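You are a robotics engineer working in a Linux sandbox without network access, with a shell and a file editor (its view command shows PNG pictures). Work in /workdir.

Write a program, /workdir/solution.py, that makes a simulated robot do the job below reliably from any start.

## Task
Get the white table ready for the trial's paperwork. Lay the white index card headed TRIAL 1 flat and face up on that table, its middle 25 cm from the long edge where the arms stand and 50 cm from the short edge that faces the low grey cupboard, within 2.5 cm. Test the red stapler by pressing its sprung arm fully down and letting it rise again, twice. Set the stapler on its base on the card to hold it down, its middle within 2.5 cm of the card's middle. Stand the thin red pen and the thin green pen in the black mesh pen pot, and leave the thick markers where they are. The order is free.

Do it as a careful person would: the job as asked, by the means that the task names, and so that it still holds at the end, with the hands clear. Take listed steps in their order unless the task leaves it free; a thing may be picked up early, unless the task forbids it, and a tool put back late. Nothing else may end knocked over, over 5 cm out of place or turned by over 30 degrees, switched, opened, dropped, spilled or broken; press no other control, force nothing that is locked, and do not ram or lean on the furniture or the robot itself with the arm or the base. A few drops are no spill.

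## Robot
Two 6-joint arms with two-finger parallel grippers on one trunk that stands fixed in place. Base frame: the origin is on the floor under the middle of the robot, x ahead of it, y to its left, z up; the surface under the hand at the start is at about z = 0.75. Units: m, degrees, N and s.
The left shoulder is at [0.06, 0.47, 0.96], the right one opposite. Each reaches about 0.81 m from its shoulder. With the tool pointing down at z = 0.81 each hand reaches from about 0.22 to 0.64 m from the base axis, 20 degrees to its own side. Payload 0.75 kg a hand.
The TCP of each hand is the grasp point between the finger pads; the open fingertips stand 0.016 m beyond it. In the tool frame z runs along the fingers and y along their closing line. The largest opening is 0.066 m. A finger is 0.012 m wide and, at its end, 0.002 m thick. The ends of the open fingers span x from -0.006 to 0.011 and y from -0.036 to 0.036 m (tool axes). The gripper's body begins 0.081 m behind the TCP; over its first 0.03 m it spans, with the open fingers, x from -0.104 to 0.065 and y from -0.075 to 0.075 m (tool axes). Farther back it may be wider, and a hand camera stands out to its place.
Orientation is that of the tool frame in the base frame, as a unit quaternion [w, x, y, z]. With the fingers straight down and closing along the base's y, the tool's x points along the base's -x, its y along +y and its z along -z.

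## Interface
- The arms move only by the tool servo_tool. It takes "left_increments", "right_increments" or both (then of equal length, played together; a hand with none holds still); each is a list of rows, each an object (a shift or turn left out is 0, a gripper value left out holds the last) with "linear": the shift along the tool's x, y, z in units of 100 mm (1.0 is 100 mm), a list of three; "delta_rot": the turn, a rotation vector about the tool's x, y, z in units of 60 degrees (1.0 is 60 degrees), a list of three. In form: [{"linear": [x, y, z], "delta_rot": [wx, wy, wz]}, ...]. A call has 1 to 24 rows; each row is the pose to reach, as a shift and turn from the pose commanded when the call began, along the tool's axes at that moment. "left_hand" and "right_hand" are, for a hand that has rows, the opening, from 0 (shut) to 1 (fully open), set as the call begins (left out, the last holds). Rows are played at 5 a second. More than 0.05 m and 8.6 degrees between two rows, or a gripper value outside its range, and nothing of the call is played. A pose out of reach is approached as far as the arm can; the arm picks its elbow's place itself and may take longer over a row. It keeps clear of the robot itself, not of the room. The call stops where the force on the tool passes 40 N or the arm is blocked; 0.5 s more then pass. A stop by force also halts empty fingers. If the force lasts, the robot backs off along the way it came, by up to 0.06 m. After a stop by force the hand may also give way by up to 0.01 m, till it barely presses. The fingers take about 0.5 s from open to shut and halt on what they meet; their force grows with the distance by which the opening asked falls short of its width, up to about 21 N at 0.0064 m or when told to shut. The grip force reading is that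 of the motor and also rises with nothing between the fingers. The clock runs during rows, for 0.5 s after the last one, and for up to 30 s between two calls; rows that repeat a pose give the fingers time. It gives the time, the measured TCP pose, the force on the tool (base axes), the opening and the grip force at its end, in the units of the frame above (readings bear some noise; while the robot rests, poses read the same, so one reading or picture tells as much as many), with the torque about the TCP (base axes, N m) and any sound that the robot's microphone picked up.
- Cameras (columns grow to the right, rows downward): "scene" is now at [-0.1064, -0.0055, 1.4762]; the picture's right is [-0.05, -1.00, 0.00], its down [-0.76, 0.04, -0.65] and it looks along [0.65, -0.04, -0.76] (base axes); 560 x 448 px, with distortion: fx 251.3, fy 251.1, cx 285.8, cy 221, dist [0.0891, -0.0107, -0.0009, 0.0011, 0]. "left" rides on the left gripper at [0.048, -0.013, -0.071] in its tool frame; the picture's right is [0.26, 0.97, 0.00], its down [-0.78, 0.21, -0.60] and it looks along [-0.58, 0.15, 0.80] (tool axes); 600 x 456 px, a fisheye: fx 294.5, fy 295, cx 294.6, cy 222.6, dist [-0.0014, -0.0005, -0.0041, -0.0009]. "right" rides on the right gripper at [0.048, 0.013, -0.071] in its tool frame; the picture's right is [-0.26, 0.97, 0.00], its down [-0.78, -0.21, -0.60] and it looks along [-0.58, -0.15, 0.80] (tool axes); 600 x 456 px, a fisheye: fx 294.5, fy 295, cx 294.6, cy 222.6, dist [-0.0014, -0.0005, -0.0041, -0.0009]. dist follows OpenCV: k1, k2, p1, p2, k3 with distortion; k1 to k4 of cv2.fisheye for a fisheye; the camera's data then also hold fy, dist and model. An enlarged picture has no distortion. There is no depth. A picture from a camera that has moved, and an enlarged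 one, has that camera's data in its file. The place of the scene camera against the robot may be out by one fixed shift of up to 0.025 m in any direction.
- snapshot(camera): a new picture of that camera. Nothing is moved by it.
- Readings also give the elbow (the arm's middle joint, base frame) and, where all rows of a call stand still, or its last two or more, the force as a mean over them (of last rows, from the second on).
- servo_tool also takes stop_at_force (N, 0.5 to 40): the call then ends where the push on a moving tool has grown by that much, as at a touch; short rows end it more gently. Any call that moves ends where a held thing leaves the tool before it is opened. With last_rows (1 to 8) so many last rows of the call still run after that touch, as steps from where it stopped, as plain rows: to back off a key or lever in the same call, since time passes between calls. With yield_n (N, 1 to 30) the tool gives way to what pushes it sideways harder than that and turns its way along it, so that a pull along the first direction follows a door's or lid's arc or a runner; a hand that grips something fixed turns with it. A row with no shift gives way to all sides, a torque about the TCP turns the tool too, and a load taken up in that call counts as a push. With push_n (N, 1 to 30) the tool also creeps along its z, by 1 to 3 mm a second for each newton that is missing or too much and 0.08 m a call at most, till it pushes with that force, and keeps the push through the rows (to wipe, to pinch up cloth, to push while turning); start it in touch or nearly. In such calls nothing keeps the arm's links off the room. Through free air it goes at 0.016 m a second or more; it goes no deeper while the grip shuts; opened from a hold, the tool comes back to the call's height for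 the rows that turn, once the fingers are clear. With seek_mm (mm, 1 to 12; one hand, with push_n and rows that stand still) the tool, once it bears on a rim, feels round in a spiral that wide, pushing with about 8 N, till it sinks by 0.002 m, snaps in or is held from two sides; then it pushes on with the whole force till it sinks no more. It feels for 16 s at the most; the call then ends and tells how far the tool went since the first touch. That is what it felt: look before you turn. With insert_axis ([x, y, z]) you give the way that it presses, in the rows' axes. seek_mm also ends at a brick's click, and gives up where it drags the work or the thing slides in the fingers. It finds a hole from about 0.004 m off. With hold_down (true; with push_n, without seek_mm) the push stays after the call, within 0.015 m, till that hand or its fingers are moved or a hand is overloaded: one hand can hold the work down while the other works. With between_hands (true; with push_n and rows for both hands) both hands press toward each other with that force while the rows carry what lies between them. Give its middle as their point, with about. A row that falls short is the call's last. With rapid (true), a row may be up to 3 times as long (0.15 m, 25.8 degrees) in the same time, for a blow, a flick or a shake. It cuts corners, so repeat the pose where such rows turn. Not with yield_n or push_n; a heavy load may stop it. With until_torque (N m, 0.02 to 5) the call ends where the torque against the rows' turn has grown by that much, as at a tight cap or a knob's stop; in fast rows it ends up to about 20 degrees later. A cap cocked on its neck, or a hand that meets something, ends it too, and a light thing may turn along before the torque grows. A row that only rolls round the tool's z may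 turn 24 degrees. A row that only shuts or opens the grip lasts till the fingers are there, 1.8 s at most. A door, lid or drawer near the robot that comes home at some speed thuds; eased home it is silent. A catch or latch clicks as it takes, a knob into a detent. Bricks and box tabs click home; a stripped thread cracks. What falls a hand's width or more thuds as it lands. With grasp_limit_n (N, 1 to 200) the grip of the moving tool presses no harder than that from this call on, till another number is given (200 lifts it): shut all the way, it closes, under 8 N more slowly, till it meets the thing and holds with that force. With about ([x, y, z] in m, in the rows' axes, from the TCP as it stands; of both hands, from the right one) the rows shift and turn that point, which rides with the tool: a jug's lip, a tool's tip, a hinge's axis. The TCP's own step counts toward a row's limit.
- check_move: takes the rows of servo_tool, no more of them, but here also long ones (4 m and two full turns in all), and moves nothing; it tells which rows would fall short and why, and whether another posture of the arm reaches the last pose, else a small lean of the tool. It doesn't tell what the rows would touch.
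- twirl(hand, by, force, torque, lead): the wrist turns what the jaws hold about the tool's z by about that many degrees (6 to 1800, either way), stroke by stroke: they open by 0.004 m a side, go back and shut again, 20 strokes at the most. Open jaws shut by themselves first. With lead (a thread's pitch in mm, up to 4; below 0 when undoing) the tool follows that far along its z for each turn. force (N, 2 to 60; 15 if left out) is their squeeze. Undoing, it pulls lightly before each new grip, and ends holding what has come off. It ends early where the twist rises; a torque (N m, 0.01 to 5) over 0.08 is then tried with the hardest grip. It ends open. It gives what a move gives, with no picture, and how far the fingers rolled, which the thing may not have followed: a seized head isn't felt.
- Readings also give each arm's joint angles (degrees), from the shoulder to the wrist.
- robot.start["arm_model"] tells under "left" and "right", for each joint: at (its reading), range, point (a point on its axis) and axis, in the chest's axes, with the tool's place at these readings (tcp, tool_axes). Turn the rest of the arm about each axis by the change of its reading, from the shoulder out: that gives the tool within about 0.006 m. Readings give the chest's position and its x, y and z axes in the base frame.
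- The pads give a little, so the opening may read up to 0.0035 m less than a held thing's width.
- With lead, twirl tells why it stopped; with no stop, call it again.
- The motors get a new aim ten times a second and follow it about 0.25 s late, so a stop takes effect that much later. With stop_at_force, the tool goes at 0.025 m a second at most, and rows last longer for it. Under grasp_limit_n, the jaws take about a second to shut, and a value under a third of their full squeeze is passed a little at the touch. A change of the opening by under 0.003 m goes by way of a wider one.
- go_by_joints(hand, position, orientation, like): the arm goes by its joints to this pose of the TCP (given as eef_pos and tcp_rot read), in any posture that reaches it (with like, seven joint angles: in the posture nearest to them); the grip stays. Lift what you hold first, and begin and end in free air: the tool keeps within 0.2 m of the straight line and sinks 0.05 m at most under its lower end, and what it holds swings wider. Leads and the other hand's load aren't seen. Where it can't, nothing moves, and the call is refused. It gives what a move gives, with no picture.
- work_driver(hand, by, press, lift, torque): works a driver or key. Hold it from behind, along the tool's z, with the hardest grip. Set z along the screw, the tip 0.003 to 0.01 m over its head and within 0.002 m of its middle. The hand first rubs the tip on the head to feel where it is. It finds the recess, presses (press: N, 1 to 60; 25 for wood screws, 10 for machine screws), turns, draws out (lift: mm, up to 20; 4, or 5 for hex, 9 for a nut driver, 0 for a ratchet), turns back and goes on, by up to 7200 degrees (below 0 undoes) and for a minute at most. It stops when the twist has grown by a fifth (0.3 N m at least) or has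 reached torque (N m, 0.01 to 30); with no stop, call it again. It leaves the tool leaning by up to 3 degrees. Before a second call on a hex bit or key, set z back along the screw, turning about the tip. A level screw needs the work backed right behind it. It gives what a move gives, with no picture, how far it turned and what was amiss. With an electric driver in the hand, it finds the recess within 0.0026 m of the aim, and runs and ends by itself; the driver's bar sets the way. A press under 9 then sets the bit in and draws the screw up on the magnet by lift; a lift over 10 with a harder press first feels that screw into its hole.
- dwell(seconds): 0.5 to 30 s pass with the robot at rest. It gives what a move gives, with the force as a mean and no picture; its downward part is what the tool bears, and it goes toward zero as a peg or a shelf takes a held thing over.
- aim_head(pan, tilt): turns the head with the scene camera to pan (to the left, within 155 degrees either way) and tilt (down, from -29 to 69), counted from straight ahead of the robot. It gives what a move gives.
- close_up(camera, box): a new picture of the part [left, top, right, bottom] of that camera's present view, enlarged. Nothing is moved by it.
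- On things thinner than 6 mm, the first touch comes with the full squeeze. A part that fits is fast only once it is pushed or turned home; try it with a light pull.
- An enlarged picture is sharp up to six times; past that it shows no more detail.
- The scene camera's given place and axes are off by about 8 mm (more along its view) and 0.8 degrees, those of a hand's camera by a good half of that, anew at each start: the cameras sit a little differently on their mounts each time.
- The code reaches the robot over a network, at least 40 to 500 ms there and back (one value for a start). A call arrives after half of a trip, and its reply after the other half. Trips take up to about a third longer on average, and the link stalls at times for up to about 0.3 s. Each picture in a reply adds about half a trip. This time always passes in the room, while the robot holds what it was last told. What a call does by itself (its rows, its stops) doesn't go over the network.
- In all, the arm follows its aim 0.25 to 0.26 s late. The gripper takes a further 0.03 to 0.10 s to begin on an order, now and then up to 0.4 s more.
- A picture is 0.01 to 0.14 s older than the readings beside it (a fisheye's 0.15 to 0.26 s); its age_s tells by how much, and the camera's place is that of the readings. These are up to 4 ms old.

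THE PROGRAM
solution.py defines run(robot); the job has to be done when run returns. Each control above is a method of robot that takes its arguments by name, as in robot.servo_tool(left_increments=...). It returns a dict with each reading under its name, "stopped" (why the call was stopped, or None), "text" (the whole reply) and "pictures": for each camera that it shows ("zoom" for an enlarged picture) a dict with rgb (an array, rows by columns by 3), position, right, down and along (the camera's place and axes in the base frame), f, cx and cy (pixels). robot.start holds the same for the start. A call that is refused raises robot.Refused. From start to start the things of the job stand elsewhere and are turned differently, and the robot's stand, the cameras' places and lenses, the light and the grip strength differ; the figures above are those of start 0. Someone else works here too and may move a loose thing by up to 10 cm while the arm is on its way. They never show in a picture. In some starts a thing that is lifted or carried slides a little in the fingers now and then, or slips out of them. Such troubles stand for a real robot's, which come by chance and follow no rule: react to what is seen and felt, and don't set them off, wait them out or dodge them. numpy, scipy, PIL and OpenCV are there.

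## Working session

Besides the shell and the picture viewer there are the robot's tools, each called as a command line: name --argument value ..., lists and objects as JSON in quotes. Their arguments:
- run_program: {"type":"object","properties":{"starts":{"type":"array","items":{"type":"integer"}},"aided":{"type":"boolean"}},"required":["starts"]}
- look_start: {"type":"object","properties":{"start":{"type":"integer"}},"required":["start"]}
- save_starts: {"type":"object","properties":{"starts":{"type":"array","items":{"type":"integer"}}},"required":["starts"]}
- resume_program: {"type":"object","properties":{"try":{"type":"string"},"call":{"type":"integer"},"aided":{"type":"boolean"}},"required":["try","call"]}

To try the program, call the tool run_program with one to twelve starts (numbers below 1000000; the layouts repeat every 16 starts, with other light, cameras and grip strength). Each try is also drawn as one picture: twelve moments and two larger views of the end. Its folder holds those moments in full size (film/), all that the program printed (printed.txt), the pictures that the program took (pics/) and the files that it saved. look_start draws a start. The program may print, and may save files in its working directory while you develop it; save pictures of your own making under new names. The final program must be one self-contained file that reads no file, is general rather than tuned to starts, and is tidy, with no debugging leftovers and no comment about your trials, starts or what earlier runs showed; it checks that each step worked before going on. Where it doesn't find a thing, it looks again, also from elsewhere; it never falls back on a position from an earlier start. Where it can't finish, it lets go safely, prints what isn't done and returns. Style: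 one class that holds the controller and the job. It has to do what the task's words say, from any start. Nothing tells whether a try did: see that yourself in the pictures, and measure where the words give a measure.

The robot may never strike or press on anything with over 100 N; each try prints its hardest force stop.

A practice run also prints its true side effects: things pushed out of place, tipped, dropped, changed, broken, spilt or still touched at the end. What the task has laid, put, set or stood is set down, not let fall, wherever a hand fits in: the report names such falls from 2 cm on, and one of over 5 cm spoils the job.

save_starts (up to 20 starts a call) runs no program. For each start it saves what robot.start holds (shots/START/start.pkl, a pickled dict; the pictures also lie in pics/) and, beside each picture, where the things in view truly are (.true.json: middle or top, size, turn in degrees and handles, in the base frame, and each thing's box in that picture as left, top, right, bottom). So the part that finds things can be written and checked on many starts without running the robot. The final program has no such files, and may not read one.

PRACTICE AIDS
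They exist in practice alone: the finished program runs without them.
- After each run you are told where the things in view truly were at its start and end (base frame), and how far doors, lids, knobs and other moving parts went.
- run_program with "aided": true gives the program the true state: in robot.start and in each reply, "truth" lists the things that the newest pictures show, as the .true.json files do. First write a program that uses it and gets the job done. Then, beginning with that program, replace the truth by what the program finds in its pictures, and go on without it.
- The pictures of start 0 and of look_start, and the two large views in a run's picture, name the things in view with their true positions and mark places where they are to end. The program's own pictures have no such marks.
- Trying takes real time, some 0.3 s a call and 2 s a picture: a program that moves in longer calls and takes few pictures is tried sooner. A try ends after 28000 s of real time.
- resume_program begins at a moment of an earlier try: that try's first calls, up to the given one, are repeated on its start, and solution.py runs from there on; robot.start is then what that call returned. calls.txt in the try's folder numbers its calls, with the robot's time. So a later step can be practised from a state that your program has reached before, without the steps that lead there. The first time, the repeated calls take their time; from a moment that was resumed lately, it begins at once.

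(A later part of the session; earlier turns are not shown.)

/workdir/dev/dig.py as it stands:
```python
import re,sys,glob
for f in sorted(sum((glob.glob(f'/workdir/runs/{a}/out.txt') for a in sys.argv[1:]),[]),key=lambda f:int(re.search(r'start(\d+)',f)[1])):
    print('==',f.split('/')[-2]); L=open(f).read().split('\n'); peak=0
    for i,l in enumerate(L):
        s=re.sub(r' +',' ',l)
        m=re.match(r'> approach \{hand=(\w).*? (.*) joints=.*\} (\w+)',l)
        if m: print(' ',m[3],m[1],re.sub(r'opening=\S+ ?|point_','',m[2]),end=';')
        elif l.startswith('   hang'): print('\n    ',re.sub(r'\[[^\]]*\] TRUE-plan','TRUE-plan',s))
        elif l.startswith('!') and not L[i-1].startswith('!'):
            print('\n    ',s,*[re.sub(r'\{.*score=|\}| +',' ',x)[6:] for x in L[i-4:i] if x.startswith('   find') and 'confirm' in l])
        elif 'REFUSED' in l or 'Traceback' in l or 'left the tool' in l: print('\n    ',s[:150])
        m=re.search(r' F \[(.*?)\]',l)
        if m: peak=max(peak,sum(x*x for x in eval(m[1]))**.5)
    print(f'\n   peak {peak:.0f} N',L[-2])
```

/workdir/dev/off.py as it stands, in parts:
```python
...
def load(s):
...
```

```bash
cd /workdir && cat > dev/t21.py <<'E'
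import pickle,glob,collections,sys
for f in sorted(sum((glob.glob(f'/workdir/runs/{a}/log.pkl') for a in sys.argv[1:]),[])):
    L=pickle.load(open(f,'rb')); base=None; c=collections.Counter(); ex={}
    for n,(name,k,r,m) in enumerate(L):
        for key in r:
            if not key.startswith(('left_','right_','chest','head','time','truth','text','pictures','stopped')):
                c[key]+=1; ex.setdefault(key,(n,m and m['stack'],str(r[key])[:200],r['stopped']))
    print(f.split('/')[-2])
    for key in c:
        if key not in('arm_model',): print('   ',c[key],key[:60],ex[key])
E
python3 dev/t21.py '010_*' '009_*' | cut -c1-330
```

```text
009_start0
    22 taken (4, ['calibrate'], '', None)
    1 2.26 times; it has an f, cx and cy of its own (5, ['calibrate'], '', None)
    1 1.83 times; it has an f, cx and cy of its own (9, ['calibrate'], '', None)
    119 left joints allow a turn about the tool's z of (10, ['calibrate', 'grip'], '[170.0, -170.0]', None)
    2 5.02 times; it has an f, cx and cy of its own (13, ['calibrate'], '', None)
    1 6.08 times; it has an f, cx and cy of its own (16, ['calibrate'], '', None)
    1 6.25 times; it has an f, cx and cy of its own (19, ['calibrate'], '', None)
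    1 6.76 times; it has an f, cx and cy of its own (22, ['calibrate'], '', None)
    1 5.32 times; it has an f, cx and cy of its own (25, ['calibrate'], '', None)
    1 6.47 times; it has an f, cx and cy of its own (28, ['calibrate'], '', None)
    1 5.15 times; it has an f, cx and cy of its own (31, ['calibrate'], '', None)
    1 5.00 times; it has an f, cx and cy of its own (34, ['calibrate'], '', None)
    1 5.29 times; it has an f, cx and cy of its own (37, ['calibrate'], '', None)
    67 right joints allow a turn about the tool's z of (42, ['calibrate', 'grip'], '[170.0, -170.0]', None)
    1 4.88 times; it has an f, cx and cy of its own (45, ['calibrate'], '', None)
    1 6.03 times; it has an f, cx and cy of its own (48, ['calibrate'], '', None)
    1 6.26 times; it has an f, cx and cy of its own (51, ['calibrate'], '', None)
    1 6.63 times; it has an f, cx and cy of its own (54, ['calibrate'], '', None)
    1 6.46 times; it has an f, cx and cy of its own (57, ['calibrate'], '', None)
    1 5.13 times; it has an f, cx and cy of its own (60, ['calibrate'], '', None)
    1 5.33 times; it has an f, cx and cy of its own (66, ['calibrate'], '', None)
    9 3.46 times; it has an f, cx and cy of its own (72, ['survey'], '', None)
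    9 3.20 times; it has an f, cx and cy of its own (73, ['survey'], '', None)
    9 3.55 times; it has an f, cx and cy of its own (74, ['survey'], '', None)
    1 4.48 times; it has an f, cx and cy of its own (77, ['pot_pen', 'approach', 'confirm', 'glance'], '', None)
    2 3.65 times; it has an f, cx and cy of its own (95, ['pot_pen', 'insert_pen', 'glance'], '', None)
    1 5.22 times; it has an f, cx and cy of its own (96, ['pot_pen', 'insert_pen', 'find_hanging_pen'], '', None)
    5 8.80 times; it has an f, cx and cy of its own (115, ['survey'], '', None)
    1 3.66 times; it has an f, cx and cy of its own (118, ['pot_pen', 'approach', 'confirm', 'glance'], '', None)
    1 5.18 times; it has an f, cx and cy of its own (140, ['pot_pen', 'insert_pen', 'find_hanging_pen'], '', None)
    3 8.78 times; it has an f, cx and cy of its own (157, ['survey'], '', None)
    2 4.45 times; it has an f, cx and cy of its own (160, ['test_stapler', 'approach', 'confirm', 'glance'], '', None)
    3 4.64 times; it has an f, cx and cy of its own (187, ['test_stapler', 'approach', 'confirm', 'glance'], '', None)
    2 heard (197, ['test_stapler', 'feel_down', 'nudge'], 'thud', None)
    1 3.57 times; it has an f, cx and cy of its own (222, ['slide_card', 'approach', 'confirm', 'glance'], '', None)
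    2 4.09 times; it has an f, cx and cy of its own (266, ['slide_card', 'approach', 'confirm', 'glance'], '', None)
009_start1
    53 taken (4, ['calibrate'], '', None)
    1 2.66 times; it has an f, cx and cy of its own (5, ['calibrate'], '', None)
    1 2.15 times; it has an f, cx and cy of its own (9, ['calibrate'], '', None)
    98 left joints allow a turn about the tool's z of (10, ['calibrate', 'grip'], '[170.0, -170.0]', None)
    1 5.93 times; it has an f, cx and cy of its own (13, ['calibrate'], '', None)
    2 7.13 times; it has an f, cx and cy of its own (16, ['calibrate'], '', None)
    1 7.36 times; it has an f, cx and cy of its own (19, ['calibrate'], '', None)
    1 7.95 times; it has an f, cx and cy of its own (22, ['calibrate'], '', None)
    1 6.25 times; it has an f, cx and cy of its own (25, ['calibrate'], '', None)
    1 7.59 times; it has an f, cx and cy of its own (28, ['calibrate'], '', None)
    1 6.04 times; it has an f, cx and cy of its own (31, ['calibrate'], '', None)
    1 5.99 times; it has an f, cx and cy of its own (34, ['calibrate'], '', None)
    1 6.28 times; it has an f, cx and cy of its own (37, ['calibrate'], '', None)
    62 right joints allow a turn about the tool's z of (42, ['calibrate', 'grip'], '[170.0, -170.0]', None)
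    1 5.76 times; it has an f, cx and cy of its own (45, ['calibrate'], '', None)
    1 7.40 times; it has an f, cx and cy of its own (51, ['calibrate'], '', None)
    1 8.01 times; it has an f, cx and cy of its own (54, ['calibrate'], '', None)
    1 6.24 times; it has an f, cx and cy of its own (57, ['calibrate'], '', None)
    1 7.62 times; it has an f, cx and cy of its own (60, ['calibrate'], '', None)
    1 6.09 times; it has an f, cx and cy of its own (63, ['calibrate'], '', None)
    1 6.13 times; it has an f, cx and cy of its own (66, ['calibrate'], '', None)
    1 6.33 times; it has an f, cx and cy of its own (69, ['calibrate'], '', None)
    11 4.20 times; it has an f, cx and cy of its own (75, ['survey'], '', None)
    11 3.81 times; it has an f, cx and cy of its own (76, ['survey'], '', None)
    8 4.24 times; it has an f, cx and cy of its own (77, ['survey'], '', None)
    1 5.73 times; it has an f, cx and cy of its own (80, ['pot_pen', 'approach', 'confirm', 'glance'], '', None)
    1 5.26 times; it has an f, cx and cy of its own (99, ['pot_pen', 'insert_pen', 'glance'], '', None)
    1 8.10 times; it has an f, cx and cy of its own (100, ['pot_pen', 'insert_pen', 'find_hanging_pen'], '', None)
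    3 4.25 times; it has an f, cx and cy of its own (113, ['survey'], '', None)
    2 5.61 times; it has an f, cx and cy of its own (292, ['test_stapler', 'approach', 'confirm', 'glance'], '', None)
    2 heard (302, ['test_stapler', 'feel_down', 'nudge'], 'thud', None)
    1 3.96 times; it has an f, cx and cy of its own (325, ['slide_card', 'approach', 'confirm', 'glance'], '', None)
    1 5.13 times; it has an f, cx and cy of its own (366, ['slide_card', 'approach', 'confirm', 'glance'], '', None)
    2 5.62 times; it has an f, cx and cy of its own (393, ['weigh_card_down', 'carry', 'approach', 'confirm', 'glance'], '', None)
009_start2
    106 taken (4, ['calibrate'], '', None)
    1 2.16 times; it has an f, cx and cy of its own (5, ['calibrate'], '', None)
    1 1.75 times; it has an f, cx and cy of its own (9, ['calibrate'], '', None)
    136 left joints allow a turn about the tool's z of (10, ['calibrate', 'grip'], '[170.0, -170.0]', None)
    1 4.79 times; it has an f, cx and cy of its own (13, ['calibrate'], '', None)
    1 5.78 times; it has an f, cx and cy of its own (16, ['calibrate'], '', None)
    1 5.96 times; it has an f, cx and cy of its own (19, ['calibrate'], '', None)
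    1 6.42 times; it has an f, cx and cy of its own (22, ['calibrate'], '', None)
    1 5.10 times; it has an f, cx and cy of its own (25, ['calibrate'], '', None)
    1 6.18 times; it has an f, cx and cy of its own (28, ['calibrate'], '', None)
    1 4.88 times; it has an f, cx and cy of its own (31, ['calibrate'], '', None)
    1 4.82 times; it has an f, cx and cy of its own (34, ['calibrate'], '', None)
    1 5.06 times; it has an f, cx and cy of its own (37, ['calibrate'], '', None)
    135 right joints allow a turn about the tool's z of (42, ['calibrate', 'grip'], '[170.0, -170.0]', None)
    1 4.65 times; it has an f, cx and cy of its own (45, ['calibrate'], '', None)
    1 5.64 times; it has an f, cx and cy of its own (48, ['calibrate'], '', None)
    1 5.85 times; it has an f, cx and cy of its own (51, ['calibrate'], '', None)
    1 6.33 times; it has an f, cx and cy of its own (54, ['calibrate'], '', None)
    1 5.08 times; it has an f, cx and cy of its own (57, ['calibrate'], '', None)
    1 6.17 times; it has an f, cx and cy of its own (60, ['calibrate'], '', None)
    1 4.95 times; it has an f, cx and cy of its own (63, ['calibrate'], '', None)
    1 4.80 times; it has an f, cx and cy of its own (66, ['calibrate'], '', None)
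    1 4.92 times; it has an f, cx and cy of its own (69, ['calibrate'], '', None)
    16 3.43 times; it has an f, cx and cy of its own (75, ['survey'], '', None)
    16 3.14 times; it has an f, cx and cy of its own (76, ['survey'], '', None)
    16 3.48 times; it has an f, cx and cy of its own (77, ['survey'], '', None)
    1 4.18 times; it has an f, cx and cy of its own (80, ['pot_pen', 'approach', 'confirm', 'glance'], '', None)
    1 3.69 times; it has an f, cx and cy of its own (100, ['pot_pen', 'insert_pen', 'glance'], '', None)
    1 5.39 times; it has an f, cx and cy of its own (101, ['pot_pen', 'insert_pen', 'find_hanging_pen'], '', None)
    2 8.62 times; it has an f, cx and cy of its own (119, ['survey'], '', None)
    1 3.64 times; it has an f, cx and cy of its own (122, ['pot_pen', 'relay_pen', 'carry', 'approach', 'confirm', 'glance'], '', None)
    1 3.96 times; it has an f, cx and cy of its own (156, ['pot_pen', 'relay_pen', 'carry', 'approach', 'confirm', 'glance'], '', None)
    1 8.64 times; it has an f, cx and cy of its own (188, ['survey'], '', None)
    1 3.78 times; it has an f, cx and cy of its own (191, ['pot_pen', 'approach', 'confirm', 'glance'], '', None)
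    1 3.68 times; it has an f, cx and cy of its own (210, ['pot_pen', 'insert_pen', 'glance'], '', None)
    1 5.31 times; it has an f, cx and cy of its own (211, ['pot_pen', 'insert_pen', 'find_hanging_pen'], '', None)
    2 4.40 times; it has an f, cx and cy of its own (668, ['test_stapler', 'approach', 'confirm', 'glance'], '', None)
    2 heard (677, ['test_stapler', 'feel_down', 'nudge'], 'thud', None)
    1 3.67 times; it has an f, cx and cy of its own (702, ['slide_card', 'approach', 'confirm', 'glance'], '', None)
    1 4.41 times; it has an f, cx and cy of its own (738, ['weigh_card_down', 'carry', 'approach', 'confirm', 'glance'], '', None)
009_start3
    21 taken (4, ['calibrate'], '', None)
    1 2.16 times; it has an f, cx and cy of its own (5, ['calibrate'], '', None)
    1 1.75 times; it has an f, cx and cy of its own (9, ['calibrate'], '', None)
    103 left joints allow a turn about the tool's z of (10, ['calibrate', 'grip'], '[170.0, -170.0]', None)
    2 4.79 times; it has an f, cx and cy of its own (13, ['calibrate'], '', None)
    1 5.81 times; it has an f, cx and cy of its own (16, ['calibrate'], '', None)
    1 5.94 times; it has an f, cx and cy of its own (19, ['calibrate'], '', None)
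    1 6.44 times; it has an f, cx and cy of its own (22, ['calibrate'], '', None)
    1 6.19 times; it has an f, cx and cy of its own (25, ['calibrate'], '', None)
    2 4.90 times; it has an f, cx and cy of its own (28, ['calibrate'], '', None)
    1 5.12 times; it has an f, cx and cy of its own (34, ['calibrate'], '', None)
    88 right joints allow a turn about the tool's z of (39, ['calibrate', 'grip'], '[170.0, -170.0]', None)
    1 4.65 times; it has an f, cx and cy of its own (42, ['calibrate'], '', None)
    1 5.61 times; it has an f, cx and cy of its own (45, ['calibrate'], '', None)
    1 5.96 times; it has an f, cx and cy of its own (48, ['calibrate'], '', None)
    1 6.32 times; it has an f, cx and cy of its own (51, ['calibrate'], '', None)
    1 5.07 times; it has an f, cx and cy of its own (54, ['calibrate'], '', None)
    1 6.16 times; it has an f, cx and cy of its own (57, ['calibrate'], '', None)
    1 4.82 times; it has an f, cx and cy of its own (63, ['calibrate'], '', None)
    1 5.08 times; it has an f, cx and cy of its own (66, ['calibrate'], '', None)
    2 3.37 times; it has an f, cx and cy of its own (72, ['survey'], '', None)
    10 3.16 times; it has an f, cx and cy of its own (73, ['survey'], '', None)
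    10 3.44 times; it has an f, cx and cy of its own (74, ['survey'], '', None)
    1 3.95 times; it has an f, cx and cy of its own (77, ['pot_pen', 'approach', 'confirm', 'glance'], '', None)
    2 4.51 times; it has an f, cx and cy of its own (97, ['pot_pen', 'insert_pen', 'glance'], '', None)
    1 6.73 times; it has an f, cx and cy of its own (98, ['pot_pen', 'insert_pen', 'find_hanging_pen'], '', None)
    8 3.38 times; it has an f, cx and cy of its own (109, ['survey'], '', None)
    3 9.14 times; it has an f, cx and cy of its own (112, ['survey'], '', None)
    1 3.40 times; it has an f, cx and cy of its own (115, ['pot_pen', 'relay_pen', 'carry', 'approach', 'confirm', 'glance'], '', None)
    1 3.60 times; it has an f, cx and cy of its own (163, ['pot_pen', 'approach', 'confirm', 'glance'], '', None)
    1 6.72 times; it has an f, cx and cy of its own (183, ['pot_pen', 'insert_pen', 'find_hanging_pen'], '', None)
    4 9.11 times; it has an f, cx and cy of its own (196, ['survey'], '', None)
    2 4.24 times; it has an f, cx and cy of its own (199, ['test_stapler', 'approach', 'confirm', 'glance'], '', None)
    1 heard (209, ['test_stapler', 'feel_down', 'nudge'], 'thud', None)
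    2 3.58 times; it has an f, cx and cy of its own (234, ['slide_card', 'approach', 'confirm', 'glance'], '', None)
    2 9.13 times; it has an f, cx and cy of its own (279, ['survey'], '', None)
    2 4.00 times; it has an f, cx and cy of its own (282, ['slide_card', 'approach', 'confirm', 'glance'], '', None)
    1 4.25 times; it has an f, cx and cy of its own (321, ['weigh_card_down', 'carry', 'approach', 'confirm', 'glance'], '', None)
010_start0
    11 taken (4, ['calibrate'], '', None)
    1 2.26 times; it has an f, cx and cy of its own (5, ['calibrate'], '', None)
    1 1.83 times; it has an f, cx and cy of its own (9, ['calibrate'], '', None)
    87 left joints allow a turn about the tool's z of (11, ['calibrate', 'grip'], '[220.0, -120.0]', None)
    1 5.24 times; it has an f, cx and cy of its own (12, ['calibrate'], '', None)
    1 5.04 times; it has an f, cx and cy of its own (15, ['calibrate'], '', None)
    1 6.09 times; it has an f, cx and cy of its own (18, ['calibrate'], '', None)
    1 6.24 times; it has an f, cx and cy of its own (21, ['calibrate'], '', None)
    1 5.31 times; it has an f, cx and cy of its own (24, ['calibrate'], '', None)
    2 6.47 times; it has an f, cx and cy of its own (27, ['calibrate'], '', None)
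    1 5.15 times; it has an f, cx and cy of its own (30, ['calibrate'], '', None)
    1 5.00 times; it has an f, cx and cy of its own (33, ['calibrate'], '', None)
    4 6.75 times; it has an f, cx and cy of its own (36, ['calibrate'], '', None)
    67 right joints allow a turn about the tool's z of (41, ['calibrate', 'grip'], '[110.0, -230.0]', None)
    1 5.34 times; it has an f, cx and cy of its own (42, ['calibrate'], '', None)
    1 4.90 times; it has an f, cx and cy of its own (45, ['calibrate'], '', None)
    1 6.03 times; it has an f, cx and cy of its own (48, ['calibrate'], '', None)
    1 6.25 times; it has an f, cx and cy of its own (51, ['calibrate'], '', None)
    1 5.13 times; it has an f, cx and cy of its own (57, ['calibrate'], '', None)
< truncated lines 173-296 >
... 4.53 times; it has an f, cx and cy of its own (83, ['survey'], '', None)
    1 6.05 times; it has an f, cx and cy of its own (86, ['pot_pen', 'approach', 'confirm', 'glance'], '', None)
    2 5.79 times; it has an f, cx and cy of its own (102, ['pot_pen', 'insert_pen', 'glance'], '', None)
    1 8.76 times; it has an f, cx and cy of its own (103, ['pot_pen', 'insert_pen', 'find_hanging_pen'], '', None)
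    11 11.24 times; it has an f, cx and cy of its own (117, ['survey'], '', None)
    1 4.39 times; it has an f, cx and cy of its own (120, ['pot_pen', 'approach', 'confirm', 'glance'], '', None)
    1 8.82 times; it has an f, cx and cy of its own (135, ['pot_pen', 'insert_pen', 'find_hanging_pen'], '', None)
    2 6.08 times; it has an f, cx and cy of its own (153, ['test_stapler', 'approach', 'confirm', 'glance'], '', None)
    2 6.14 times; it has an f, cx and cy of its own (179, ['test_stapler', 'approach', 'confirm', 'glance'], '', None)
    2 heard (188, ['test_stapler', 'feel_down', 'nudge'], 'thud', None)
    1 4.87 times; it has an f, cx and cy of its own (216, ['slide_card', 'approach', 'confirm', 'glance'], '', None)
010_start6
    12 taken (4, ['calibrate'], '', None)
    1 2.77 times; it has an f, cx and cy of its own (5, ['calibrate'], '', None)
    1 2.24 times; it has an f, cx and cy of its own (9, ['calibrate'], '', None)
    102 left joints allow a turn about the tool's z of (11, ['calibrate', 'grip'], '[230.0, -120.0]', None)
    1 6.46 times; it has an f, cx and cy of its own (12, ['calibrate'], '', None)
    1 6.21 times; it has an f, cx and cy of its own (15, ['calibrate'], '', None)
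    1 7.39 times; it has an f, cx and cy of its own (18, ['calibrate'], '', None)
    1 7.63 times; it has an f, cx and cy of its own (21, ['calibrate'], '', None)
    1 6.51 times; it has an f, cx and cy of its own (24, ['calibrate'], '', None)
    1 7.90 times; it has an f, cx and cy of its own (27, ['calibrate'], '', None)
    1 6.32 times; it has an f, cx and cy of its own (30, ['calibrate'], '', None)
    1 6.14 times; it has an f, cx and cy of its own (33, ['calibrate'], '', None)
    2 7.27 times; it has an f, cx and cy of its own (36, ['calibrate'], '', None)
    2 8.44 times; it has an f, cx and cy of its own (41, ['calibrate'], '', None)
    52 right joints allow a turn about the tool's z of (46, ['calibrate', 'grip'], '[110.0, -230.0]', None)
    1 6.22 times; it has an f, cx and cy of its own (47, ['calibrate'], '', None)
    1 5.98 times; it has an f, cx and cy of its own (50, ['calibrate'], '', None)
    1 7.21 times; it has an f, cx and cy of its own (53, ['calibrate'], '', None)
    1 7.48 times; it has an f, cx and cy of its own (56, ['calibrate'], '', None)
    1 7.83 times; it has an f, cx and cy of its own (59, ['calibrate'], '', None)
    1 6.28 times; it has an f, cx and cy of its own (62, ['calibrate'], '', None)
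    1 6.12 times; it has an f, cx and cy of its own (65, ['calibrate'], '', None)
    2 7.47 times; it has an f, cx and cy of its own (68, ['calibrate'], '', None)
    2 8.23 times; it has an f, cx and cy of its own (73, ['calibrate'], '', None)
    9 4.27 times; it has an f, cx and cy of its own (78, ['survey'], '', None)
    9 3.97 times; it has an f, cx and cy of its own (79, ['survey'], '', None)
    9 4.36 times; it has an f, cx and cy of its own (80, ['survey'], '', None)
    1 5.70 times; it has an f, cx and cy of its own (83, ['pot_pen', 'approach', 'confirm', 'glance'], '', None)
    1 5.60 times; it has an f, cx and cy of its own (102, ['pot_pen', 'approach', 'confirm', 'glance'], '', None)
    2 5.21 times; it has an f, cx and cy of its own (116, ['pot_pen', 'insert_pen', 'glance'], '', None)
    1 7.94 times; it has an f, cx and cy of its own (117, ['pot_pen', 'insert_pen', 'find_hanging_pen'], '', None)
    1 11.24 times; it has an f, cx and cy of its own (130, ['survey'], '', None)
    1 4.61 times; it has an f, cx and cy of its own (133, ['pot_pen', 'approach', 'confirm', 'glance'], '', None)
    1 7.88 times; it has an f, cx and cy of its own (150, ['pot_pen', 'insert_pen', 'find_hanging_pen'], '', None)
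    6 11.26 times; it has an f, cx and cy of its own (164, ['survey'], '', None)
    2 5.25 times; it has an f, cx and cy of its own (167, ['test_stapler', 'approach', 'confirm', 'glance'], '', None)
    1 heard (177, ['test_stapler', 'feel_down', 'nudge'], 'thud', None)
    1 4.41 times; it has an f, cx and cy of its own (202, ['slide_card', 'approach', 'confirm', 'glance'], '', None)
    1 5.04 times; it has an f, cx and cy of its own (233, ['slide_card', 'approach', 'confirm', 'glance'], '', None)
    1 5.26 times; it has an f, cx and cy of its own (254, ['weigh_card_down', 'carry', 'approach', 'confirm', 'glance'], '', None)
010_start7
    12 taken (4, ['calibrate'], '', None)
    1 2.72 times; it has an f, cx and cy of its own (5, ['calibrate'], '', None)
    1 2.20 times; it has an f, cx and cy of its own (9, ['calibrate'], '', None)
    107 left joints allow a turn about the tool's z of (11, ['calibrate', 'grip'], '[220.0, -120.0]', None)
    1 6.30 times; it has an f, cx and cy of its own (12, ['calibrate'], '', None)
    1 6.06 times; it has an f, cx and cy of its own (15, ['calibrate'], '', None)
    3 7.33 times; it has an f, cx and cy of its own (18, ['calibrate'], '', None)
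    1 7.50 times; it has an f, cx and cy of its own (21, ['calibrate'], '', None)
    1 6.39 times; it has an f, cx and cy of its own (24, ['calibrate'], '', None)
    1 7.76 times; it has an f, cx and cy of its own (27, ['calibrate'], '', None)
    1 6.16 times; it has an f, cx and cy of its own (30, ['calibrate'], '', None)
    1 6.02 times; it has an f, cx and cy of its own (33, ['calibrate'], '', None)
    2 8.26 times; it has an f, cx and cy of its own (41, ['calibrate'], '', None)
    88 right joints allow a turn about the tool's z of (46, ['calibrate', 'grip'], '[110.0, -230.0]', None)
    1 6.32 times; it has an f, cx and cy of its own (47, ['calibrate'], '', None)
    1 5.88 times; it has an f, cx and cy of its own (50, ['calibrate'], '', None)
    1 7.27 times; it has an f, cx and cy of its own (53, ['calibrate'], '', None)
    1 7.53 times; it has an f, cx and cy of its own (56, ['calibrate'], '', None)
    1 6.34 times; it has an f, cx and cy of its own (59, ['calibrate'], '', None)
    1 7.75 times; it has an f, cx and cy of its own (62, ['calibrate'], '', None)
    1 6.19 times; it has an f, cx and cy of its own (65, ['calibrate'], '', None)
    1 6.03 times; it has an f, cx and cy of its own (68, ['calibrate'], '', None)
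    2 7.93 times; it has an f, cx and cy of its own (71, ['calibrate'], '', None)
    6 4.13 times; it has an f, cx and cy of its own (76, ['survey'], '', None)
    9 3.79 times; it has an f, cx and cy of its own (77, ['survey'], '', None)
    9 4.23 times; it has an f, cx and cy of its own (78, ['survey'], '', None)
    1 4.69 times; it has an f, cx and cy of its own (81, ['pot_pen', 'approach', 'confirm', 'glance'], '', None)
    3 4.14 times; it has an f, cx and cy of its own (98, ['survey'], '', None)
    1 4.85 times; it has an f, cx and cy of its own (103, ['pot_pen', 'approach', 'confirm', 'glance'], '', None)
    2 4.34 times; it has an f, cx and cy of its own (118, ['pot_pen', 'insert_pen', 'glance'], '', None)
    1 6.27 times; it has an f, cx and cy of its own (119, ['pot_pen', 'insert_pen', 'find_hanging_pen'], '', None)
    7 10.50 times; it has an f, cx and cy of its own (138, ['survey'], '', None)
    1 4.27 times; it has an f, cx and cy of its own (141, ['pot_pen', 'relay_pen', 'carry', 'approach', 'confirm', 'glance'], '', None)
    1 4.40 times; it has an f, cx and cy of its own (177, ['pot_pen', 'approach', 'confirm', 'glance'], '', None)
    1 6.31 times; it has an f, cx and cy of its own (192, ['pot_pen', 'insert_pen', 'find_hanging_pen'], '', None)
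    2 4.97 times; it has an f, cx and cy of its own (215, ['test_stapler', 'approach', 'confirm', 'glance'], '', None)
    1 4.18 times; it has an f, cx and cy of its own (248, ['slide_card', 'approach', 'confirm', 'glance'], '', None)
    1 5.06 times; it has an f, cx and cy of its own (282, ['slide_card', 'approach', 'confirm', 'glance'], '', None)
    1 4.98 times; it has an f, cx and cy of its own (304, ['weigh_card_down', 'carry', 'approach', 'confirm', 'glance'], '', None)
010_start8
    15 taken (4, ['calibrate'], '', None)
    1 2.01 times; it has an f, cx and cy of its own (5, ['calibrate'], '', None)
    1 1.62 times; it has an f, cx and cy of its own (9, ['calibrate'], '', None)
    32 left joints allow a turn about the tool's z of (11, ['calibrate', 'grip'], '[230.0, -110.0]', None)
    1 4.68 times; it has an f, cx and cy of its own (12, ['calibrate'], '', None)
    1 4.50 times; it has an f, cx and cy of its own (15, ['calibrate'], '', None)
    1 5.39 times; it has an f, cx and cy of its own (18, ['calibrate'], '', None)
    1 5.52 times; it has an f, cx and cy of its own (21, ['calibrate'], '', None)
    1 4.72 times; it has an f, cx and cy of its own (24, ['calibrate'], '', None)
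    1 5.73 times; it has an f, cx and cy of its own (27, ['calibrate'], '', None)
    2 4.57 times; it has an f, cx and cy of its own (30, ['calibrate'], '', None)
    1 4.61 times; it has an f, cx and cy of its own (33, ['calibrate'], '', None)
    2 6.11 times; it has an f, cx and cy of its own (36, ['calibrate'], '', None)
    88 right joints allow a turn about the tool's z of (41, ['calibrate', 'grip'], '[110.0, -230.0]', None)
    1 4.34 times; it has an f, cx and cy of its own (45, ['calibrate'], '', None)
    1 5.21 times; it has an f, cx and cy of its own (48, ['calibrate'], '', None)
    1 5.44 times; it has an f, cx and cy of its own (51, ['calibrate'], '', None)
    1 5.74 times; it has an f, cx and cy of its own (54, ['calibrate'], '', None)
    1 4.55 times; it has an f, cx and cy of its own (57, ['calibrate'], '', None)
    1 4.49 times; it has an f, cx and cy of its own (60, ['calibrate'], '', None)
    2 5.40 times; it has an f, cx and cy of its own (63, ['calibrate'], '', None)
    1 6.03 times; it has an f, cx and cy of its own (68, ['calibrate'], '', None)
    11 3.12 times; it has an f, cx and cy of its own (71, ['survey'], '', None)
    11 2.88 times; it has an f, cx and cy of its own (72, ['survey'], '', None)
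    11 3.18 times; it has an f, cx and cy of its own (73, ['survey'], '', None)
    1 4.10 times; it has an f, cx and cy of its own (76, ['pot_pen', 'approach', 'confirm', 'glance'], '', None)
    2 3.78 times; it has an f, cx and cy of its own (92, ['pot_pen', 'insert_pen', 'glance'], '', None)
    1 3.57 times; it has an f, cx and cy of its own (131, ['pot_pen', 'approach', 'confirm', 'glance'], '', None)
    1 3.88 times; it has an f, cx and cy of its own (147, ['pot_pen', 'insert_pen', 'glance'], '', None)
    1 5.80 times; it has an f, cx and cy of its own (148, ['pot_pen', 'insert_pen', 'find_hanging_pen'], '', None)
    4 8.15 times; it has an f, cx and cy of its own (162, ['survey'], '', None)
    3 4.02 times; it has an f, cx and cy of its own (165, ['test_stapler', 'approach', 'confirm', 'glance'], '', None)
    2 heard (174, ['test_stapler', 'feel_down', 'nudge'], 'thud', None)
    1 3.58 times; it has an f, cx and cy of its own (199, ['slide_card', 'approach', 'confirm', 'glance'], '', None)
010_start9
    15 taken (4, ['calibrate'], '', None)
    1 2.35 times; it has an f, cx and cy of its own (5, ['calibrate'], '', None)
    1 1.90 times; it has an f, cx and cy of its own (9, ['calibrate'], '', None)
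    436 left joints allow a turn about the tool's z of (11, ['calibrate', 'grip'], '[230.0, -110.0]', None)
    2 5.48 times; it has an f, cx and cy of its own (12, ['calibrate'], '', None)
    1 5.26 times; it has an f, cx and cy of its own (15, ['calibrate'], '', None)
    1 6.35 times; it has an f, cx and cy of its own (18, ['calibrate'], '', None)
    1 6.52 times; it has an f, cx and cy of its own (21, ['calibrate'], '', None)
    1 5.55 times; it has an f, cx and cy of its own (24, ['calibrate'], '', None)
    1 6.71 times; it has an f, cx and cy of its own (27, ['calibrate'], '', None)
    1 5.34 times; it has an f, cx and cy of its own (30, ['calibrate'], '', None)
    1 5.27 times; it has an f, cx and cy of its own (33, ['calibrate'], '', None)
    2 6.33 times; it has an f, cx and cy of its own (36, ['calibrate'], '', None)
    2 7.19 times; it has an f, cx and cy of its own (41, ['calibrate'], '', None)
    50 right joints allow a turn about the tool's z of (46, ['calibrate', 'grip'], '[110.0, -230.0]', None)
    1 5.30 times; it has an f, cx and cy of its own (50, ['calibrate'], '', None)
    1 6.30 times; it has an f, cx and cy of its own (53, ['calibrate'], '', None)
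    1 6.53 times; it has an f, cx and cy of its own (56, ['calibrate'], '', None)
    1 5.51 times; it has an f, cx and cy of its own (59, ['calibrate'], '', None)
    1 6.70 times; it has an f, cx and cy of its own (62, ['calibrate'], '', None)
    1 5.35 times; it has an f, cx and cy of its own (65, ['calibrate'], '', None)
    1 5.21 times; it has an f, cx and cy of its own (68, ['calibrate'], '', None)
    1 6.87 times; it has an f, cx and cy of its own (71, ['calibrate'], '', None)
    11 3.74 times; it has an f, cx and cy of its own (74, ['survey'], '', None)
    9 3.44 times; it has an f, cx and cy of its own (75, ['survey'], '', None)
    11 3.79 times; it has an f, cx and cy of its own (76, ['survey'], '', None)
    1 4.47 times; it has an f, cx and cy of its own (79, ['pot_pen', 'approach', 'confirm', 'glance'], '', None)
    1 4.82 times; it has an f, cx and cy of its own (96, ['pot_pen', 'insert_pen', 'glance'], '', None)
    1 7.31 times; it has an f, cx and cy of its own (97, ['pot_pen', 'insert_pen', 'find_hanging_pen'], '', None)
    10 10.04 times; it has an f, cx and cy of its own (111, ['survey'], '', None)
    1 3.88 times; it has an f, cx and cy of its own (114, ['pot_pen', 'approach', 'confirm', 'glance'], '', None)
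    226 left hand out of reach, approached as far as the arm can (119, ['pot_pen', 'feel_down', 'nudge'], "row 1 (row 1: the arm would meet the robot's body; short by 0.003 m and 0.0 degrees)", None)
    2 3.92 times; it has an f, cx and cy of its own (186, ['pot_pen', 'approach', 'confirm', 'glance'], '', None)
    3 3.91 times; it has an f, cx and cy of its own (258, ['pot_pen', 'approach', 'confirm', 'glance'], '', None)
    2 4.84 times; it has an f, cx and cy of its own (546, ['test_stapler', 'approach', 'confirm', 'glance'], '', None)
    1 heard (556, ['test_stapler', 'feel_down', 'nudge'], 'thud', None)
    1 4.28 times; it has an f, cx and cy of its own (583, ['slide_card', 'approach', 'confirm', 'glance'], '', None)
    2 3.45 times; it has an f, cx and cy of its own (601, ['survey'], '', None)
    1 4.85 times; it has an f, cx and cy of its own (606, ['weigh_card_down', 'carry', 'approach', 'confirm', 'glance'], '', None)
```

```bash
cd /workdir && python3 dev/dig.py '010_*' | cut -c1-420
```

```text
== 010_start0
  red l lean=42 way=1 down=True cost=1.704;
      hang [-3.6 4.6 -2.8] fit 1.40 TRUE-plan [-2.3 4.6 -2.7] TRUE-seen [-0.8 2.7 0.3] [0.895, 1.037]
  green l lean=15 way=1 down=True cost=1.402;
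      hang [-3.7 4.6 -2.9] fit 1.43 TRUE-plan [-2.9 6.8 -2.2] TRUE-seen [-0.3 3.5 0.8] [0.895, 1.037]
  stapler r cost=0.706;  stapler r cost=1.587;  card l cost=1.174;  stapler r cost=2.790;
   peak 29 N cpu 49.701892740999995
== 010_start4
  red l lean=15 way=1 down=False cost=2.973;
      hang [4.7 4.3 0.2] fit 1.43 TRUE-plan [-1.1 8.6 0.9] TRUE-seen [-2.4 5.1 0.9] [0.899, 1.042]
  green r cost=0.661;
     ! carry the fingers missed the green pen
  green l lean=42 way=1 down=False cost=8.251;
      hang None fit 0.50 TRUE-plan [ 0.9 4.2 -1.4] TRUE-seen [ 4.4 -9.8 -2.9] [0.897, 1.039]
  stapler r cost=0.843;
     ! confirm the stapler is not seen where it was stapler glance eye 1.47 None  stapler confirm eye 0.94  0.871  ERR [-9.6 -7.2] 173
  stapler r cost=0.844;  card r cost=1.784;  card r cost=1.784;  card r cost=1.784;  card r cost=1.784;  card l cost=1.479;
     ! slide_card the table was not felt
  card l cost=1.479;
     ! slide_card the table was not felt

   peak 32 N cpu 104.45041797500001
== 010_start5
  red l lean=42 way=1 down=False cost=4.978;
      hang [4.3 4.7 0.2] fit 1.40 TRUE-plan [-2.1 0.7 2.9] TRUE-seen [-3.7 -1.1 2.9] [0.902, 1.044]
  green l lean=30 way=-1 down=False cost=4.595;
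      hang [-1. 2.7 0. ] fit 1.36 TRUE-plan [-2.1 5.3 -4. ] TRUE-seen [-1.7 4.2 -4. ] [0.898, 1.041]
  stapler r cost=2.096;  stapler r cost=3.457;  card l cost=0.560;
     ! weigh_card_down no way was found to carry the stapler

     ! weigh_card_down no way was found to carry the stapler

     ! weigh_card_down no way was found to carry the stapler

     ! weigh_card_down no way was found to carry the stapler

     ! weigh_card_down no way was found to carry the stapler

     ! weigh_card_down no way was found to carry the stapler

   peak 29 N cpu 79.121706215
== 010_start6
  red l lean=30 way=1 down=False cost=2.681;
     ! pot_pen the fingers missed the red pen
  red l lean=30 way=1 down=False cost=2.601;
      hang [ 5.2 2.9 -5.9] fit 1.17 TRUE-plan [ 1. -3.8 -1.5] TRUE-seen [-1.2 -5. 4.5] [0.897, 1.039]
  green l lean=42 way=1 down=False cost=3.065;
      hang [-0.1 0.1 0. ] fit 1.39 TRUE-plan [-0. 0.8 -0.7] TRUE-seen [ 1. -0.9 -0.7] [0.9, 1.042]
  stapler r cost=0.203;  card l cost=1.159;  card l cost=0.466;  stapler r cost=1.835;
     ! confirm the stapler is not seen where it was stapler glance eye 1.47 None  stapler confirm eye 0.9  0.846  ERR [ 9.5 10.9] -177
  stapler r cost=1.841;
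   peak 29 N cpu 62.414317302
== 010_start7
  red l lean=15 way=-1 down=False cost=2.694;
     ! pot_pen the fingers missed the red pen
  red l lean=15 way=-1 down=False cost=2.860;
      REFUSED go_by_joints it found no way there; nothing moved

      hang [ 9.2 -11.7 -5.2] fit 1.41 TRUE-plan [ 8. -9.8 -2.3] TRUE-seen [ 4.3 -5. 3.4] [0.895, 1.036]
  green r cost=0.672;  green l lean=42 way=1 down=False cost=2.722;
      hang [ 1.8 -2.3 -3. ] fit 1.39 TRUE-plan [ 3. -1.3 -1.6] TRUE-seen [ 2.3 -0.4 1.4] [0.896, 1.038]
  stapler r cost=0.235;  card l cost=2.992;  card r cost=0.801;  stapler r cost=3.058;
   peak 29 N cpu 67.017054191
== 010_start8
  red l lean=15 way=1 down=True cost=6.468;
     ! confirm the pen pot is not seen where it was pot glance eye 1.47 None  pot confirm eye 1.07 None 

     ! relay_pen no way was found to bring the red pen to the pot

     ! relay_pen no way was found to bring the red pen to the pot

     ! relay_pen no way was found to bring the red pen to the pot

     ! relay_pen no way was found to bring the red pen to the pot

     ! relay_pen no way was found to bring the red pen to the pot
  green r lean=0 way=-1 down=True cost=1.652;
      REFUSED go_by_joints it found no way there; nothing moved

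      hang [-0.4 2.8 -2.9] fit 1.20 TRUE-plan [-3.1 -1.6 -0.1] TRUE-seen [-3.2 -0.9 2.9] [0.897, 1.04]
  stapler r cost=0.327;  card r cost=1.896;  stapler r cost=1.612;
   peak 22 N cpu 243.608097953
== 010_start9
  red l lean=0 way=-1 down=True cost=1.698;
      REFUSED go_by_joints it found no way there; nothing moved

      hang [-6.2 0.4 3.2] fit 1.01 TRUE-plan [-5.4 3.9 2.7] TRUE-seen [-3.2 3.8 -0.4] [0.904, 1.047]
  green l lean=30 way=1 down=True cost=2.661;
     ! pot_pen the table was not felt
  green l lean=30 way=1 down=True cost=2.102;
     ! pot_pen the table was not felt
  green l lean=30 way=1 down=True cost=1.920;
     ! pot_pen the table was not felt
  green l lean=30 way=1 down=True cost=2.105;
     ! pot_pen the table was not felt
  green l lean=30 way=1 down=True cost=2.104;
     ! pot_pen the table was not felt
  green l lean=30 way=1 down=True cost=2.103;
     ! pot_pen the table was not felt
  stapler r cost=1.368;  card l cost=0.458;  stapler r cost=5.286;
   peak 30 N cpu 77.828646637
== 010_start10
  red l lean=0 way=-1 down=True cost=1.285;
      hang [ 4.7 5. -8.8] fit 1.28 TRUE-plan [-5.5 3.1 1.4] TRUE-seen [-7.4 1. 10.4] [0.9, 1.042]
  green r cost=1.073;  green l lean=0 way=-1 down=True cost=3.205;
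      hang [-8.9 -9.4 -2.1] fit 0.96 TRUE-plan [-6.5 3.6 6. ] TRUE-seen [-2.3 5.6 8.7] [0.903, 1.045]
  stapler r cost=0.195;  card l cost=6.807;  card r cost=0.439;  stapler r cost=1.114;
   peak 25 N cpu 59.95341171
```

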